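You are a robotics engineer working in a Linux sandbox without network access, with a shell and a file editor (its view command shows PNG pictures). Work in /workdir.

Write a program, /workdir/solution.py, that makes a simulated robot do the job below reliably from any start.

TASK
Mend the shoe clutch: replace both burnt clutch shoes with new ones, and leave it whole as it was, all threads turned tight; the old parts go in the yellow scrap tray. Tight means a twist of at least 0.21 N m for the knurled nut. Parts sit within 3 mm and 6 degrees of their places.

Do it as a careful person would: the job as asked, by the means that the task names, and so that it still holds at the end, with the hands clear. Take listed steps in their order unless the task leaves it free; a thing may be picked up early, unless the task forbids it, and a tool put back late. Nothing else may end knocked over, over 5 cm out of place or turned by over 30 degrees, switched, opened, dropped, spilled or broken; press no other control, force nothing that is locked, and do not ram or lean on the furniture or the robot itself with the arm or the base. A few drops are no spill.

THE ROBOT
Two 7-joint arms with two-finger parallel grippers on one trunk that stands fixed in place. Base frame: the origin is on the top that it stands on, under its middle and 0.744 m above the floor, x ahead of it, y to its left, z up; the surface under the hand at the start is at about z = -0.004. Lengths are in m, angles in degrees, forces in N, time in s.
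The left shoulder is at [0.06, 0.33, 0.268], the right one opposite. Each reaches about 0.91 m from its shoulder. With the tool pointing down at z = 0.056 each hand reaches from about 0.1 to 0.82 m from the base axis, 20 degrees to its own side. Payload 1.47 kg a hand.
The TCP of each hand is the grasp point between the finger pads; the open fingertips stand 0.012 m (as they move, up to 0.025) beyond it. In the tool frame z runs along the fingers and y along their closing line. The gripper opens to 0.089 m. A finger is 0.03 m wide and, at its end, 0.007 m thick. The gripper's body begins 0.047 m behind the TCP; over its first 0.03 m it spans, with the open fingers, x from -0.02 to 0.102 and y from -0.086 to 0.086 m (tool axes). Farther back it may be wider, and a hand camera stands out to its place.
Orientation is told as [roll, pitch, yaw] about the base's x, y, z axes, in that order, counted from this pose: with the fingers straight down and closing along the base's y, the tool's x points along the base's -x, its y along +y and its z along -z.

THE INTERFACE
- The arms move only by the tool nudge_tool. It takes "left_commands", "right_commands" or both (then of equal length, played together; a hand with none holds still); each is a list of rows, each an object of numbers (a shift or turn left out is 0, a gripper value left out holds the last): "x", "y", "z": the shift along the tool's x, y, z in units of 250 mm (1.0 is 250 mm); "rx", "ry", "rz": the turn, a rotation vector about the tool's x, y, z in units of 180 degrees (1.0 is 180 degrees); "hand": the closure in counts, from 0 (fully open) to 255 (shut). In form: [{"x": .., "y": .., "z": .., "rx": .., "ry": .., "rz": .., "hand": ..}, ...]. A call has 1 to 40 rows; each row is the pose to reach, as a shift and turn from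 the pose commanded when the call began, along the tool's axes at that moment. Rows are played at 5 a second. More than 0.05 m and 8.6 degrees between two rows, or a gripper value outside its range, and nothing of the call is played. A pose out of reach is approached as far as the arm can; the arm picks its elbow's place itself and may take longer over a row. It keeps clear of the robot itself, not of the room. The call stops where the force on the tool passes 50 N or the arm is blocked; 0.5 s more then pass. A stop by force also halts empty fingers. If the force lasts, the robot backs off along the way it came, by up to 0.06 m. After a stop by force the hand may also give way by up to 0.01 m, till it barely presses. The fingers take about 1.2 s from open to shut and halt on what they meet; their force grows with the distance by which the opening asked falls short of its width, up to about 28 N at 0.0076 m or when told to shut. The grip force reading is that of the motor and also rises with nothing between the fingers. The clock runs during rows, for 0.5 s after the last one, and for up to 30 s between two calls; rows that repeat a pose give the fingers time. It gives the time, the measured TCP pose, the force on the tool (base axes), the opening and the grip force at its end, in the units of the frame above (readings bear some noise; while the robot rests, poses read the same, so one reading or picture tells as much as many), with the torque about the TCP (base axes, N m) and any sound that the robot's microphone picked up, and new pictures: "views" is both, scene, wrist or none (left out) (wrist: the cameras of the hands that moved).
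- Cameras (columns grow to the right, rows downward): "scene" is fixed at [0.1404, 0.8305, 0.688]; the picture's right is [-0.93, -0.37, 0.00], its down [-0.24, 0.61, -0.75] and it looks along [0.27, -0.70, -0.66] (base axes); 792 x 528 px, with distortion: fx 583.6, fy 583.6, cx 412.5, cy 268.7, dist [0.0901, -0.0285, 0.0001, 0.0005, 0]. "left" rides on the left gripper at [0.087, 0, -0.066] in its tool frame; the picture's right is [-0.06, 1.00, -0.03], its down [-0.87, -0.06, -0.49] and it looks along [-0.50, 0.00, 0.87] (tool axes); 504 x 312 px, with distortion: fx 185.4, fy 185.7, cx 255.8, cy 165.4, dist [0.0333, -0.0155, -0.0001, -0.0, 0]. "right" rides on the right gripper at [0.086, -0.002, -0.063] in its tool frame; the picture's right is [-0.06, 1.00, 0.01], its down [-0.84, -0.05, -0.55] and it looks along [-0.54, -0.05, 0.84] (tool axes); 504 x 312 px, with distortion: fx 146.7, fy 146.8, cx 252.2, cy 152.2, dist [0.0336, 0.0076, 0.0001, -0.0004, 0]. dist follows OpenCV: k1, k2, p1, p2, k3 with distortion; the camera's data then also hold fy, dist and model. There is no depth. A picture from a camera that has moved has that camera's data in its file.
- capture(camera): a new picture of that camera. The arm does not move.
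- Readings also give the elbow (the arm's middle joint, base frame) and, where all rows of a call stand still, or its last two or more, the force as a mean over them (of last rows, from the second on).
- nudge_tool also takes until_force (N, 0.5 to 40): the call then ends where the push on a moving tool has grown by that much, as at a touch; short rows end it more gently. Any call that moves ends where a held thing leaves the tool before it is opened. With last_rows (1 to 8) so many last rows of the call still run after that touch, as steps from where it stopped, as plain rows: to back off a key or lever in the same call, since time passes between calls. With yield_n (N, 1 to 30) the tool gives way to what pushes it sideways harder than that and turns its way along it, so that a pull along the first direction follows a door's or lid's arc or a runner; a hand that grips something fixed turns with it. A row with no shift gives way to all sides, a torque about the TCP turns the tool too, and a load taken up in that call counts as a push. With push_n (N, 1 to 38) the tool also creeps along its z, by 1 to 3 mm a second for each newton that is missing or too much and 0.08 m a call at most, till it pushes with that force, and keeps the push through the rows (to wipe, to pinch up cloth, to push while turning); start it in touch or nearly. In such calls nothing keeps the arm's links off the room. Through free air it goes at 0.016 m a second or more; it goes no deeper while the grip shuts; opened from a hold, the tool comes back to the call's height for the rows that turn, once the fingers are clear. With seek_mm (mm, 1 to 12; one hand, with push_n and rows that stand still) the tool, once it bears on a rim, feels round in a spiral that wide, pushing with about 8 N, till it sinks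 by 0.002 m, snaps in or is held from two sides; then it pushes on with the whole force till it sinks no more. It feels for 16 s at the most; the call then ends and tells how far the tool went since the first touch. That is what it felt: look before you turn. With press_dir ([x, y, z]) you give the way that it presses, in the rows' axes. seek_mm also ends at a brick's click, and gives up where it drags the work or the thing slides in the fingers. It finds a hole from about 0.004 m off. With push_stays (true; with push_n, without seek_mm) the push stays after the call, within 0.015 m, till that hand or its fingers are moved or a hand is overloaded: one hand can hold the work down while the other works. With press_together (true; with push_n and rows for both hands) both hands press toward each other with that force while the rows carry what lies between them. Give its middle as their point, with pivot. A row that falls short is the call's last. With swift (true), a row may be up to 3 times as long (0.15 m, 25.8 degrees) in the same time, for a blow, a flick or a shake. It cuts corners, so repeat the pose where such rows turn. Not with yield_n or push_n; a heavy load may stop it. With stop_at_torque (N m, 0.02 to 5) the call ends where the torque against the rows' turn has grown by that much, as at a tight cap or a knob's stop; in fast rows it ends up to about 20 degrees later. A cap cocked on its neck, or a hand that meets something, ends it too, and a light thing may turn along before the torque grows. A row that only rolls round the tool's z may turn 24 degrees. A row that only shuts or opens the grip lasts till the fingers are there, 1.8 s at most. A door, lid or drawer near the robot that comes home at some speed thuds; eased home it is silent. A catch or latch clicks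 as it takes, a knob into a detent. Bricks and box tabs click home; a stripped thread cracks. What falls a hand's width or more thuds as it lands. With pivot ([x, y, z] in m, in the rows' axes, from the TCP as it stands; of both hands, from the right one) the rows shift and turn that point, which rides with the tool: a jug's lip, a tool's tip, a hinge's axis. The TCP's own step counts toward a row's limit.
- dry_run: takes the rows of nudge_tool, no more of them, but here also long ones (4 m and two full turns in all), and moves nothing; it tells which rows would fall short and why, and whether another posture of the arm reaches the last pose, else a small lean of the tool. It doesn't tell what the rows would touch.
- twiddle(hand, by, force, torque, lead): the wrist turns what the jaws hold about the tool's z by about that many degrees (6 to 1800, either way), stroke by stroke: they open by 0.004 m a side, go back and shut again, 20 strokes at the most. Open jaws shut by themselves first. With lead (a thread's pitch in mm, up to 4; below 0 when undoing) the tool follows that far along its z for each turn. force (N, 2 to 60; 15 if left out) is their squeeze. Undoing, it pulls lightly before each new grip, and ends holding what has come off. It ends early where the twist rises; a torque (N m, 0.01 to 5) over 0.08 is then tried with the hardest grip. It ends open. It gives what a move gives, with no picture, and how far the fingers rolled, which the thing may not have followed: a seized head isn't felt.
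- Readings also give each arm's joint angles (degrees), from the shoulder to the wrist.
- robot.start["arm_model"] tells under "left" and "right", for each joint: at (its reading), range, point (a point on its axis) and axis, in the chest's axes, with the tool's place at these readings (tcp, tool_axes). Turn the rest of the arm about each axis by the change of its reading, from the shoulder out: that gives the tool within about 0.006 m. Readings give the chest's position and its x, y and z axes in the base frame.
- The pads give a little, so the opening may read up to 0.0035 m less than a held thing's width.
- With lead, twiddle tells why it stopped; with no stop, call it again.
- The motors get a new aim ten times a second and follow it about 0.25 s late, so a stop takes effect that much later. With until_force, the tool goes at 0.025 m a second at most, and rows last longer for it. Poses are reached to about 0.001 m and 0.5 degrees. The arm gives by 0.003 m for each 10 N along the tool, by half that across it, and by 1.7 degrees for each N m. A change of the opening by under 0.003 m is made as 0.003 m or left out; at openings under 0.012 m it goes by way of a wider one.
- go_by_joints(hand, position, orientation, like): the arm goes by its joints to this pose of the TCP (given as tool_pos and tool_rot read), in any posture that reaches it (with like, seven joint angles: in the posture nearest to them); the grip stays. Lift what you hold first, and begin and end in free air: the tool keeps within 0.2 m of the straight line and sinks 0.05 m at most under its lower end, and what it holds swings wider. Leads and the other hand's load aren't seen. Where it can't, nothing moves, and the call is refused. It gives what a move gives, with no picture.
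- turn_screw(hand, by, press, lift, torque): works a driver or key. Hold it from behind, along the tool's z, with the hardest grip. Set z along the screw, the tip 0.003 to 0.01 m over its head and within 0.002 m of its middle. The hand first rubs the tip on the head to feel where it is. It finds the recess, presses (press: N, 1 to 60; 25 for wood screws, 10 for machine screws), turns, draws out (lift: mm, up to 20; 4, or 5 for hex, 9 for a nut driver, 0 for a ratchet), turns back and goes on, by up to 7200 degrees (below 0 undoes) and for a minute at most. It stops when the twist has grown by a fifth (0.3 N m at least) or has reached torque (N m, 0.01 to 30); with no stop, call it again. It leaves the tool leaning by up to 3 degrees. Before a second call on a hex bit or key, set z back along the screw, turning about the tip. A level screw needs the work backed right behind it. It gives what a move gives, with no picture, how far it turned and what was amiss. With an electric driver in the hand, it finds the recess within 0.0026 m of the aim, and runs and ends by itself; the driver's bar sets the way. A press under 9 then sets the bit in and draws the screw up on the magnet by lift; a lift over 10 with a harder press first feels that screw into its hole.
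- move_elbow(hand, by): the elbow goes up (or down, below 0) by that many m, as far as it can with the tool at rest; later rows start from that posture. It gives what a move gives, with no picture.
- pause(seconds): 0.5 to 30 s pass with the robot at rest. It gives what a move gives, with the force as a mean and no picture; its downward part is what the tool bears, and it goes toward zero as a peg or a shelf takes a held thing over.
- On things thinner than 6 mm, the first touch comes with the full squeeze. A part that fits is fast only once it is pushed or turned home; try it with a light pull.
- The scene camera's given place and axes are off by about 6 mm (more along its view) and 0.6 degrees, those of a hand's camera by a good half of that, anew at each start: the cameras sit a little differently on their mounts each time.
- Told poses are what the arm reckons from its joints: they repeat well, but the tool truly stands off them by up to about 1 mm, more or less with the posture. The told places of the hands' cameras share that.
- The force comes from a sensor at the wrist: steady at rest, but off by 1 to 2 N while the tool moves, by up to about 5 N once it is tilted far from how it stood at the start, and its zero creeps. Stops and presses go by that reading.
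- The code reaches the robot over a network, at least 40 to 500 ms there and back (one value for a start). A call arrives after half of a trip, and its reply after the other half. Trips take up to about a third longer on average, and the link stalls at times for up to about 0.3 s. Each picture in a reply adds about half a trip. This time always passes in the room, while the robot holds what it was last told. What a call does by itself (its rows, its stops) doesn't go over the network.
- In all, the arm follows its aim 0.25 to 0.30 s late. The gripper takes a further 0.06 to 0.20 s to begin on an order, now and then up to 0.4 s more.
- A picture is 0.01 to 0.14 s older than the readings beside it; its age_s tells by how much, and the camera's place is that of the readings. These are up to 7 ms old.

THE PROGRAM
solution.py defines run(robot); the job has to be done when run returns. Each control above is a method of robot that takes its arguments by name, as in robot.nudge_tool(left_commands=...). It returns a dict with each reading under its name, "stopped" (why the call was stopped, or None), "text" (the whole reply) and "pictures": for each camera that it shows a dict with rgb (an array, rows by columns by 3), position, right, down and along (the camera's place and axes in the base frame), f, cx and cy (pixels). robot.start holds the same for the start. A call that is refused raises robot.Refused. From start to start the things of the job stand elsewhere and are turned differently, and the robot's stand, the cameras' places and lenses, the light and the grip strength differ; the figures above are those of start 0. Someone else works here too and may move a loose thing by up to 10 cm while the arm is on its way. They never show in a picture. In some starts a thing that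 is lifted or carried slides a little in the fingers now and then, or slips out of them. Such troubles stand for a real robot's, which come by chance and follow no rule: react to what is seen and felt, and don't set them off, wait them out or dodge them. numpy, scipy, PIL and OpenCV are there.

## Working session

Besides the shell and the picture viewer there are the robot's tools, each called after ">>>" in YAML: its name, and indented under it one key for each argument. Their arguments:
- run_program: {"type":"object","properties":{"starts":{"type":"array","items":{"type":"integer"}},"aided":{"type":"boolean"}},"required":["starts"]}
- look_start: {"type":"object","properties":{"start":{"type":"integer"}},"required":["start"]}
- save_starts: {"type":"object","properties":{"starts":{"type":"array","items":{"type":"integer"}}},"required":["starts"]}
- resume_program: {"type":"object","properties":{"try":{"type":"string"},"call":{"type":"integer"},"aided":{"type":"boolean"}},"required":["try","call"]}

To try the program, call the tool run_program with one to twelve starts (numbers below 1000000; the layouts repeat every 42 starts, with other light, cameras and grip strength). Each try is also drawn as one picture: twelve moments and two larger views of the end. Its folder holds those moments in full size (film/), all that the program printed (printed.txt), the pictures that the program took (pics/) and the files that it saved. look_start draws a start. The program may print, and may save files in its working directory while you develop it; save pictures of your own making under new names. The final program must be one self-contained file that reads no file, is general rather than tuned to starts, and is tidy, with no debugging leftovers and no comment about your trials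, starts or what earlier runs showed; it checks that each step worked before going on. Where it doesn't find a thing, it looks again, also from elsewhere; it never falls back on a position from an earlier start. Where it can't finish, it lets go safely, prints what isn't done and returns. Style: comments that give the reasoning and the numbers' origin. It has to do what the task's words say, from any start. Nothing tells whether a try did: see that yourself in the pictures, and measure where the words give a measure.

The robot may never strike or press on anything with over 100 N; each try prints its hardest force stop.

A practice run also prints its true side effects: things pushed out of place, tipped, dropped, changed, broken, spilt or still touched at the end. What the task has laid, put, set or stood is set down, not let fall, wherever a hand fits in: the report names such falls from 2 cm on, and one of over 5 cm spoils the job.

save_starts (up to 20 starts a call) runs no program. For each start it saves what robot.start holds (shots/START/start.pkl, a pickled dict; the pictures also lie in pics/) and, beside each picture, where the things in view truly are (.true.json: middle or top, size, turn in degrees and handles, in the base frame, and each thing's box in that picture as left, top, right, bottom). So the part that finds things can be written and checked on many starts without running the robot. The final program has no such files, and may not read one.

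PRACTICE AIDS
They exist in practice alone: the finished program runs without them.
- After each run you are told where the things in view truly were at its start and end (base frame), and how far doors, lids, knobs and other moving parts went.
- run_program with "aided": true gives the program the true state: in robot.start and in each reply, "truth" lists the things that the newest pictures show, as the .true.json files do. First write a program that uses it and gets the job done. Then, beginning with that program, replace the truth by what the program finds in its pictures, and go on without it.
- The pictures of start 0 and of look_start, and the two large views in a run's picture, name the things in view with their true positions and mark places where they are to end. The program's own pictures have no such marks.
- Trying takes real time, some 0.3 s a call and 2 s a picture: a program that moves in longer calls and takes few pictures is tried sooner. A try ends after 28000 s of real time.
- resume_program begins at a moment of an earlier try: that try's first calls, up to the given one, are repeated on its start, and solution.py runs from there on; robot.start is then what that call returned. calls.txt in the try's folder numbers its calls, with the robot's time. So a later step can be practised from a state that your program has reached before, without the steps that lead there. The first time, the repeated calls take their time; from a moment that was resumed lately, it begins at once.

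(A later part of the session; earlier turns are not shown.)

>>> run_program:
  starts: [1039,1049,1050,1051,1052,1053,1054,1055,1056,1057,1058,1059]
  aided: true

```text
start 1039: the program ran to its end; ended at 923 s after 396 calls; force stops 0; side effects: none; picture: runs/034_start1039/film.png
truly, at the start (base frame, m): side plate middle [0.216, 0.252, 0.055], turned -78.0 degrees; clutch drum middle [0.216, 0.253, 0.054], turned -78.0 degrees; relined clutch shoe middle [0.287, 0.06, 0.005], turned 32.0 degrees; relined clutch shoe middle [0.187, 0.002, 0.005], turned -174.0 degrees; knurled nut middle [0.216, 0.253, 0.084], turned -78.0 degrees; burnt clutch shoe middle [0.239, 0.228, 0.039], turned -48.0 degrees; burnt clutch shoe middle [0.226, 0.285, 0.039], turned 72.0 degrees; leaflet middle [0.433, 0.293, 0.128], turned -67.0 degrees; wheel hood middle [0.351, -0.193, 0.067], turned -77.0 degrees; yellow scrap tray middle [0.15, 0.531, 0.009], turned -70.0 degrees; peg holder middle [0.423, -0.233, 0.012], turned -77.0 degrees; tool rest middle [0.436, -0.286, 0.034], turned -77.0 degrees
truly, at the end (base frame, m): side plate middle [0.216, 0.253, 0.055], turned -78.0 degrees; clutch drum middle [0.216, 0.253, 0.054], turned -78.0 degrees; relined clutch shoe middle [0.24, 0.227, 0.039], turned -48.0 degrees; relined clutch shoe middle [0.227, 0.286, 0.039], turned 73.0 degrees; knurled nut middle [0.216, 0.253, 0.084], turned 9.0 degrees; burnt clutch shoe middle [0.17, 0.538, 0.009], turned 20.0 degrees; burnt clutch shoe middle [0.124, 0.523, 0.009], turned 20.0 degrees; yellow scrap tray top [0.15, 0.531, -0.001], turned -70.0 degrees; yellow scrap tray middle [0.15, 0.531, 0.009], turned -70.0 degrees; tool rest middle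 [0.436, -0.286, 0.034], turned -77.0 degrees; leaflet middle [0.433, 0.293, 0.128], turned -67.0 degrees; wheel hood middle [0.351, -0.193, 0.067], turned -77.0 degrees; peg holder middle [0.423, -0.233, 0.012], turned -77.0 degrees
The nut took 0.40 N m.
The clutch is mended.

start 1049: the program ran to its end; ended at 672 s after 321 calls; force stops 0; side effects: none; picture: runs/034_start1049/film.png
truly, at the start (base frame, m): side plate middle [0.108, 0.681, 0.061], turned -85.0 degrees; clutch drum middle [0.109, 0.681, 0.059], turned -85.0 degrees; relined clutch shoe middle [0.166, 0.462, 0.01], turned 65.0 degrees; relined clutch shoe middle [0.025, 0.44, 0.01], turned -27.0 degrees; knurled nut middle [0.109, 0.681, 0.09], turned -85.0 degrees; yellow scrap tray top [0.053, 0.963, 0.004], turned -72.0 degrees; leaflet middle [0.506, -0.134, 0.133], turned -85.0 degrees; leaflet middle [0.331, 0.81, 0.133], turned -69.0 degrees; yellow scrap tray middle [0.053, 0.963, 0.014], turned -72.0 degrees
truly, at the end (base frame, m): side plate middle [0.108, 0.681, 0.061], turned -85.0 degrees; clutch drum middle [0.109, 0.682, 0.059], turned -85.0 degrees; relined clutch shoe middle [0.129, 0.653, 0.044], turned -55.0 degrees; knurled nut middle [0.109, 0.681, 0.09], turned 0.0 degrees; burnt clutch shoe middle [0.075, 0.971, 0.014], turned 18.0 degrees; burnt clutch shoe middle [0.029, 0.956, 0.014], turned 18.0 degrees; yellow scrap tray top [0.053, 0.964, 0.004], turned -72.0 degrees; yellow scrap tray middle [0.053, 0.964, 0.014], turned -72.0 degrees; leaflet middle [0.331, 0.81, 0.133], turned -69.0 degrees; leaflet middle [0.506, -0.134, 0.133], turned -85.0 degrees
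The nut took 0.33 N m.
The clutch is mended.

start 1050: the program ran to its end; ended at 899 s after 377 calls; force stops 0; side effects: none; picture: runs/034_start1050/film.png
truly, at the start (base frame, m): side plate middle [0.234, 0.151, 0.055], turned -90.0 degrees; clutch drum middle [0.234, 0.151, 0.054], turned -90.0 degrees; relined clutch shoe middle [0.255, 0.031, 0.005], turned -68.0 degrees; relined clutch shoe middle [0.183, -0.11, 0.005], turned -24.0 degrees; knurled nut middle [0.234, 0.151, 0.084], turned -90.0 degrees; burnt clutch shoe middle [0.251, 0.18, 0.039], turned 60.0 degrees; yellow scrap tray top [0.198, 0.455, -0.001], turned -97.0 degrees; leaflet middle [0.519, 0.046, 0.127], turned -97.0 degrees; yellow scrap tray middle [0.198, 0.455, 0.009], turned -97.0 degrees
truly, at the end (base frame, m): side plate middle [0.234, 0.151, 0.055], turned -90.0 degrees; clutch drum middle [0.235, 0.151, 0.054], turned -89.0 degrees; relined clutch shoe middle [0.252, 0.182, 0.039], turned 61.0 degrees; knurled nut middle [0.234, 0.151, 0.084], turned -6.0 degrees; burnt clutch shoe middle [0.174, 0.459, 0.009], turned -7.0 degrees; burnt clutch shoe middle [0.223, 0.453, 0.009], turned -8.0 degrees; yellow scrap tray top [0.199, 0.455, -0.001], turned -97.0 degrees; yellow scrap tray middle [0.199, 0.455, 0.009], turned -97.0 degrees; wheel hood middle [0.241, -0.311, 0.067], turned -84.0 degrees; tool rest middle [0.314, -0.414, 0.034], turned -84.0 degrees; peg holder middle [0.308, -0.36, 0.012], turned -84.0 degrees
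The nut took 0.38 N m.
The clutch is mended.

start 1051: the program ran to its end; ended at 725 s after 330 calls; force stops 0; side effects: none; picture: runs/034_start1051/film.png
truly, at the start (base frame, m): side plate middle [0.279, 0.164, 0.056], turned -146.0 degrees; clutch drum middle [0.28, 0.164, 0.055], turned -146.0 degrees; relined clutch shoe middle [0.188, 0.063, 0.006], turned 48.0 degrees; relined clutch shoe middle [0.165, -0.001, 0.006], turned 54.0 degrees; relined clutch shoe middle [0.26, 0.193, 0.04], turned 124.0 degrees; knurled nut middle [0.28, 0.164, 0.085], turned -146.0 degrees; burnt clutch shoe middle [0.313, 0.166, 0.04], turned 4.0 degrees; yellow scrap tray top [0.506, 0.355, 0.0], turned -135.0 degrees; leaflet middle [0.466, -0.033, 0.128], turned -150.0 degrees; yellow scrap tray middle [0.506, 0.355, 0.01], turned -135.0 degrees
truly, at the end (base frame, m): side plate middle [0.279, 0.164, 0.056], turned -146.0 degrees; clutch drum middle [0.28, 0.164, 0.055], turned -146.0 degrees; knurled nut middle [0.28, 0.164, 0.085], turned -67.0 degrees; burnt clutch shoe middle [0.487, 0.374, 0.01], turned -45.0 degrees; burnt clutch shoe middle [0.523, 0.338, 0.01], turned -45.0 degrees; yellow scrap tray top [0.506, 0.355, 0.0], turned -135.0 degrees; yellow scrap tray middle [0.506, 0.355, 0.01], turned -135.0 degrees; leaflet middle [0.466, -0.033, 0.128], turned -150.0 degrees
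The nut took 0.34 N m.
The clutch is mended.

start 1052: the program ran to its end; ended at 1037 s after 429 calls; force stops 0; side effects: none; picture: runs/034_start1052/film.png
truly, at the start (base frame, m): side plate middle [0.255, 0.206, 0.052], turned -92.0 degrees; clutch drum middle [0.255, 0.206, 0.051], turned -92.0 degrees; relined clutch shoe middle [0.292, -0.046, 0.002], turned 131.0 degrees; relined clutch shoe middle [0.131, 0.201, 0.002], turned 136.0 degrees; knurled nut middle [0.255, 0.206, 0.081], turned -92.0 degrees; burnt clutch shoe middle [0.271, 0.177, 0.036], turned -62.0 degrees; burnt clutch shoe middle [0.273, 0.235, 0.036], turned 58.0 degrees; yellow scrap tray top [0.253, 0.517, -0.004], turned -105.0 degrees; leaflet middle [0.511, 0.17, 0.124], turned -76.0 degrees; yellow scrap tray middle [0.253, 0.517, 0.006], turned -105.0 degrees; wheel hood middle [0.284, -0.236, 0.064], turned -98.0 degrees
truly, at the end (base frame, m): side plate middle [0.255, 0.206, 0.052], turned -91.0 degrees; clutch drum middle [0.255, 0.207, 0.051], turned -91.0 degrees; relined clutch shoe middle [0.272, 0.176, 0.036], turned -61.0 degrees; knurled nut middle [0.255, 0.206, 0.081], turned -7.0 degrees; burnt clutch shoe middle [0.227, 0.524, 0.006], turned -15.0 degrees; burnt clutch shoe middle [0.278, 0.509, 0.006], turned 165.0 degrees; yellow scrap tray top [0.253, 0.517, -0.004], turned -105.0 degrees; yellow scrap tray middle [0.253, 0.517, 0.006], turned -105.0 degrees; tool rest middle [0.329, -0.353, 0.031], turned -98.0 degrees; wheel hood middle [0.284, -0.236, 0.064], turned -98.0 degrees; peg holder middle [0.337, -0.299, 0.009], turned -98.0 degrees; leaflet middle [0.511, 0.17, 0.124], turned -76.0 degrees; leaflet middle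 [0.551, -0.652, 0.124], turned -92.0 degrees
Note: the burnt shoe slipped out of the fingers; looking for it.
The nut took 0.30 N m.
The clutch is mended.

start 1053: the program ran to its end; ended at 732 s after 345 calls; force stops 0; side effects: none; picture: runs/034_start1053/film.png
truly, at the start (base frame, m): side plate middle [0.2, 0.172, 0.052], turned -143.0 degrees; clutch drum middle [0.201, 0.172, 0.051], turned -143.0 degrees; relined clutch shoe middle [0.254, 0.289, 0.002], turned 65.0 degrees; relined clutch shoe middle [0.121, 0.105, 0.002], turned 34.0 degrees; knurled nut middle [0.201, 0.172, 0.081], turned -143.0 degrees; yellow scrap tray top [0.441, 0.373, -0.004], turned -155.0 degrees; leaflet middle [0.422, -0.015, 0.124], turned -140.0 degrees; yellow scrap tray middle [0.441, 0.373, 0.006], turned -155.0 degrees
truly, at the end (base frame, m): side plate middle [0.2, 0.172, 0.052], turned -143.0 degrees; clutch drum middle [0.201, 0.172, 0.051], turned -144.0 degrees; relined clutch shoe middle [0.236, 0.176, 0.036], turned 7.0 degrees; knurled nut middle [0.201, 0.172, 0.081], turned -1.0 degrees; burnt clutch shoe middle [0.451, 0.353, 0.006], turned -66.0 degrees; burnt clutch shoe middle [0.432, 0.395, 0.006], turned 115.0 degrees; yellow scrap tray top [0.441, 0.373, -0.004], turned -155.0 degrees; yellow scrap tray middle [0.441, 0.373, 0.006], turned -155.0 degrees; leaflet middle [0.422, -0.015, 0.124], turned -140.0 degrees
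The nut took 0.36 N m.
The clutch is mended.

start 1054: the program ran to its end; ended at 1014 s after 417 calls; force stops 0; side effects: none; picture: runs/034_start1054/film.png
truly, at the start (base frame, m): side plate middle [0.201, 0.256, 0.056], turned -78.0 degrees; clutch drum middle [0.201, 0.257, 0.055], turned -78.0 degrees; relined clutch shoe middle [0.099, 0.084, 0.006], turned 93.0 degrees; relined clutch shoe middle [0.335, 0.254, 0.006], turned 13.0 degrees; knurled nut middle [0.201, 0.257, 0.085], turned -78.0 degrees; burnt clutch shoe middle [0.224, 0.232, 0.04], turned -48.0 degrees; leaflet middle [0.499, 0.317, 0.128], turned -70.0 degrees; wheel hood middle [0.351, -0.155, 0.067], turned -122.0 degrees; yellow scrap tray middle [0.131, 0.536, 0.01], turned -73.0 degrees; peg holder middle [0.373, -0.234, 0.013], turned -122.0 degrees; tool rest middle [0.344, -0.281, 0.035], turned -122.0 degrees
truly, at the end (base frame, m): side plate middle [0.201, 0.256, 0.056], turned -78.0 degrees; clutch drum middle [0.201, 0.257, 0.055], turned -78.0 degrees; relined clutch shoe middle [0.212, 0.29, 0.04], turned 71.0 degrees; knurled nut middle [0.201, 0.257, 0.085], turned 7.0 degrees; burnt clutch shoe middle [0.103, 0.526, 0.01], turned 17.0 degrees; burnt clutch shoe middle [0.153, 0.542, 0.01], turned 17.0 degrees; yellow scrap tray top [0.131, 0.536, 0.0], turned -73.0 degrees; yellow scrap tray middle [0.131, 0.536, 0.01], turned -73.0 degrees; tool rest middle [0.344, -0.281, 0.035], turned -122.0 degrees; wheel hood middle [0.351, -0.155, 0.067], turned -122.0 degrees; peg holder middle [0.373, -0.234, 0.013], turned -122.0 degrees
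The nut took 0.37 N m.
The clutch is mended.

start 1055: the program ran to its end; ended at 902 s after 343 calls; force stops 0; side effects: none; picture: runs/034_start1055/film.png
truly, at the start (base frame, m): side plate middle [0.293, 0.115, 0.059], turned -99.0 degrees; clutch drum middle [0.293, 0.115, 0.057], turned -99.0 degrees; relined clutch shoe middle [0.119, -0.071, 0.008], turned -144.0 degrees; relined clutch shoe middle [0.213, -0.071, 0.008], turned 155.0 degrees; relined clutch shoe middle [0.259, 0.12, 0.042], turned 171.0 degrees; knurled nut middle [0.293, 0.115, 0.088], turned -99.0 degrees; burnt clutch shoe middle [0.314, 0.141, 0.042], turned 51.0 degrees; yellow scrap tray top [0.308, 0.399, 0.002], turned -114.0 degrees; leaflet middle [0.54, 0.121, 0.131], turned -100.0 degrees; yellow scrap tray middle [0.308, 0.399, 0.012], turned -114.0 degrees; wheel hood middle [0.219, -0.273, 0.07], turned -136.0 degrees
truly, at the end (base frame, m): side plate middle [0.293, 0.115, 0.059], turned -99.0 degrees; clutch drum middle [0.293, 0.115, 0.057], turned -99.0 degrees; relined clutch shoe middle [0.259, 0.12, 0.042], turned 171.0 degrees; knurled nut middle [0.293, 0.115, 0.088], turned -44.0 degrees; burnt clutch shoe middle [0.33, 0.391, 0.012], turned -23.0 degrees; burnt clutch shoe middle [0.284, 0.41, 0.012], turned -23.0 degrees; yellow scrap tray top [0.308, 0.399, 0.002], turned -114.0 degrees; yellow scrap tray middle [0.308, 0.399, 0.012], turned -114.0 degrees; leaflet middle [0.54, 0.121, 0.131], turned -100.0 degrees
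The nut took 0.36 N m.
The clutch is mended.

start 1056: the program ran to its end; ended at 784 s after 383 calls; force stops 0; side effects: none; picture: runs/034_start1056/film.png
truly, at the start (base frame, m): side plate middle [0.259, 0.118, 0.057], turned -86.0 degrees; clutch drum middle [0.26, 0.119, 0.056], turned -86.0 degrees; relined clutch shoe middle [0.389, 0.018, 0.007], turned -3.0 degrees; relined clutch shoe middle [0.276, -0.074, 0.007], turned -152.0 degrees; relined clutch shoe middle [0.225, 0.117, 0.041], turned -176.0 degrees; knurled nut middle [0.26, 0.119, 0.086], turned -86.0 degrees; burnt clutch shoe middle [0.274, 0.149, 0.041], turned 64.0 degrees; yellow scrap tray top [0.206, 0.411, 0.001], turned -75.0 degrees; leaflet middle [0.565, 0.035, 0.13], turned -93.0 degrees; yellow scrap tray middle [0.206, 0.411, 0.011], turned -75.0 degrees; wheel hood middle [0.322, -0.324, 0.069], turned -72.0 degrees
truly, at the end (base frame, m): side plate middle [0.26, 0.118, 0.057], turned -86.0 degrees; clutch drum middle [0.26, 0.119, 0.056], turned -86.0 degrees; relined clutch shoe middle [0.275, 0.15, 0.041], turned 63.0 degrees; knurled nut middle [0.26, 0.119, 0.086], turned 8.0 degrees; burnt clutch shoe middle [0.229, 0.419, 0.011], turned 14.0 degrees; burnt clutch shoe middle [0.18, 0.404, 0.011], turned 15.0 degrees; yellow scrap tray top [0.206, 0.411, 0.001], turned -75.0 degrees; yellow scrap tray middle [0.206, 0.411, 0.011], turned -75.0 degrees; wheel hood middle [0.322, -0.324, 0.069], turned -72.0 degrees; tool rest middle [0.415, -0.41, 0.036], turned -72.0 degrees; peg holder middle [0.397, -0.358, 0.014], turned -72.0 degrees
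Note: the drum slipped out of the fingers; looking for it.
The nut took 0.36 N m.
The clutch is mended.

start 1057: the program ran to its end; ended at 743 s after 343 calls; force stops 0; side effects: none; picture: runs/034_start1057/film.png
truly, at the start (base frame, m): side plate middle [0.3, 0.121, 0.055], turned -101.0 degrees; clutch drum middle [0.301, 0.122, 0.053], turned -101.0 degrees; relined clutch shoe middle [0.294, -0.047, 0.004], turned -172.0 degrees; relined clutch shoe middle [0.168, 0.001, 0.004], turned -18.0 degrees; knurled nut middle [0.301, 0.122, 0.084], turned -101.0 degrees; burnt clutch shoe middle [0.323, 0.147, 0.038], turned 49.0 degrees; yellow scrap tray top [0.354, 0.428, -0.002], turned -112.0 degrees; leaflet middle [0.496, 0.076, 0.127], turned -94.0 degrees; yellow scrap tray middle [0.354, 0.428, 0.008], turned -112.0 degrees
truly, at the end (base frame, m): side plate middle [0.301, 0.122, 0.055], turned -101.0 degrees; clutch drum middle [0.301, 0.122, 0.053], turned -102.0 degrees; relined clutch shoe middle [0.312, 0.088, 0.038], turned -71.0 degrees; relined clutch shoe middle [0.324, 0.148, 0.038], turned 49.0 degrees; knurled nut middle [0.301, 0.122, 0.084], turned 12.0 degrees; burnt clutch shoe middle [0.378, 0.419, 0.008], turned 158.0 degrees; burnt clutch shoe middle [0.332, 0.437, 0.008], turned 158.0 degrees; yellow scrap tray top [0.354, 0.428, -0.002], turned -112.0 degrees; yellow scrap tray middle [0.354, 0.428, 0.008], turned -112.0 degrees; wheel hood middle [0.258, -0.309, 0.066], turned -106.0 degrees; tool rest middle [0.288, -0.431, 0.034], turned -106.0 degrees; leaflet middle [0.496, 0.076, 0.127], turned -94.0 degrees; peg holder middle [0.303, -0.378, 0.011], turned -106.0 degrees
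The nut took 0.37 N m.
The clutch is mended.

start 1058: the program ran to its end; ended at 942 s after 436 calls; force stops 0; side effects: none; picture: runs/034_start1058/film.png
truly, at the start (base frame, m): side plate middle [0.257, 0.199, 0.059], turned -135.0 degrees; clutch drum middle [0.258, 0.199, 0.057], turned -135.0 degrees; relined clutch shoe middle [0.193, 0.113, 0.008], turned -80.0 degrees; relined clutch shoe middle [0.167, 0.235, 0.008], turned -30.0 degrees; knurled nut middle [0.258, 0.199, 0.088], turned -135.0 degrees; yellow scrap tray top [0.441, 0.405, 0.002], turned -144.0 degrees; leaflet middle [0.333, -0.019, 0.131], turned -144.0 degrees; yellow scrap tray middle [0.441, 0.405, 0.012], turned -144.0 degrees
truly, at the end (base frame, m): side plate middle [0.257, 0.199, 0.059], turned -135.0 degrees; clutch drum middle [0.258, 0.199, 0.057], turned -135.0 degrees; relined clutch shoe middle [0.291, 0.208, 0.042], turned 15.0 degrees; knurled nut middle [0.258, 0.199, 0.088], turned -57.0 degrees; burnt clutch shoe middle [0.426, 0.428, 0.012], turned -55.0 degrees; burnt clutch shoe middle [0.455, 0.387, 0.012], turned -55.0 degrees; yellow scrap tray top [0.441, 0.405, 0.002], turned -144.0 degrees; yellow scrap tray middle [0.441, 0.405, 0.012], turned -144.0 degrees; leaflet middle [0.333, -0.019, 0.131], turned -144.0 degrees
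The nut took 0.35 N m.
The clutch is mended.

start 1059: the program ran to its end; ended at 779 s after 371 calls; force stops 0; side effects: none; picture: runs/034_start1059/film.png
truly, at the start (base frame, m): side plate middle [0.256, 0.144, 0.055], turned -80.0 degrees; clutch drum middle [0.256, 0.144, 0.053], turned -80.0 degrees; relined clutch shoe middle [0.369, -0.139, 0.004], turned 152.0 degrees; relined clutch shoe middle [0.043, 0.126, 0.004], turned -45.0 degrees; knurled nut middle [0.256, 0.144, 0.084], turned -80.0 degrees; burnt clutch shoe middle [0.268, 0.176, 0.038], turned 70.0 degrees; yellow scrap tray top [0.221, 0.436, -0.002], turned -64.0 degrees; leaflet middle [0.503, 0.295, 0.127], turned -84.0 degrees; yellow scrap tray middle [0.221, 0.436, 0.008], turned -64.0 degrees; wheel hood middle [0.374, -0.295, 0.066], turned -85.0 degrees
truly, at the end (base frame, m): side plate middle [0.256, 0.144, 0.055], turned -81.0 degrees; clutch drum middle [0.257, 0.145, 0.053], turned -80.0 degrees; relined clutch shoe middle [0.269, 0.178, 0.038], turned 70.0 degrees; relined clutch shoe middle [0.279, 0.118, 0.038], turned -50.0 degrees; knurled nut middle [0.256, 0.144, 0.084], turned -54.0 degrees; burnt clutch shoe middle [0.198, 0.425, 0.008], turned 26.0 degrees; burnt clutch shoe middle [0.244, 0.448, 0.008], turned -154.0 degrees; yellow scrap tray top [0.221, 0.436, -0.002], turned -64.0 degrees; yellow scrap tray middle [0.221, 0.436, 0.008], turned -64.0 degrees; wheel hood middle [0.374, -0.295, 0.066], turned -85.0 degrees; tool rest middle [0.444, -0.4, 0.034], turned -85.0 degrees; leaflet middle [0.503, 0.295, 0.127], turned -84.0 degrees; peg holder middle [0.439, -0.345, 0.011], turned -85.0 degrees
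Note: the nut slipped out of the fingers; looking for it.
The nut took 0.37 N m.
The clutch is mended.
```

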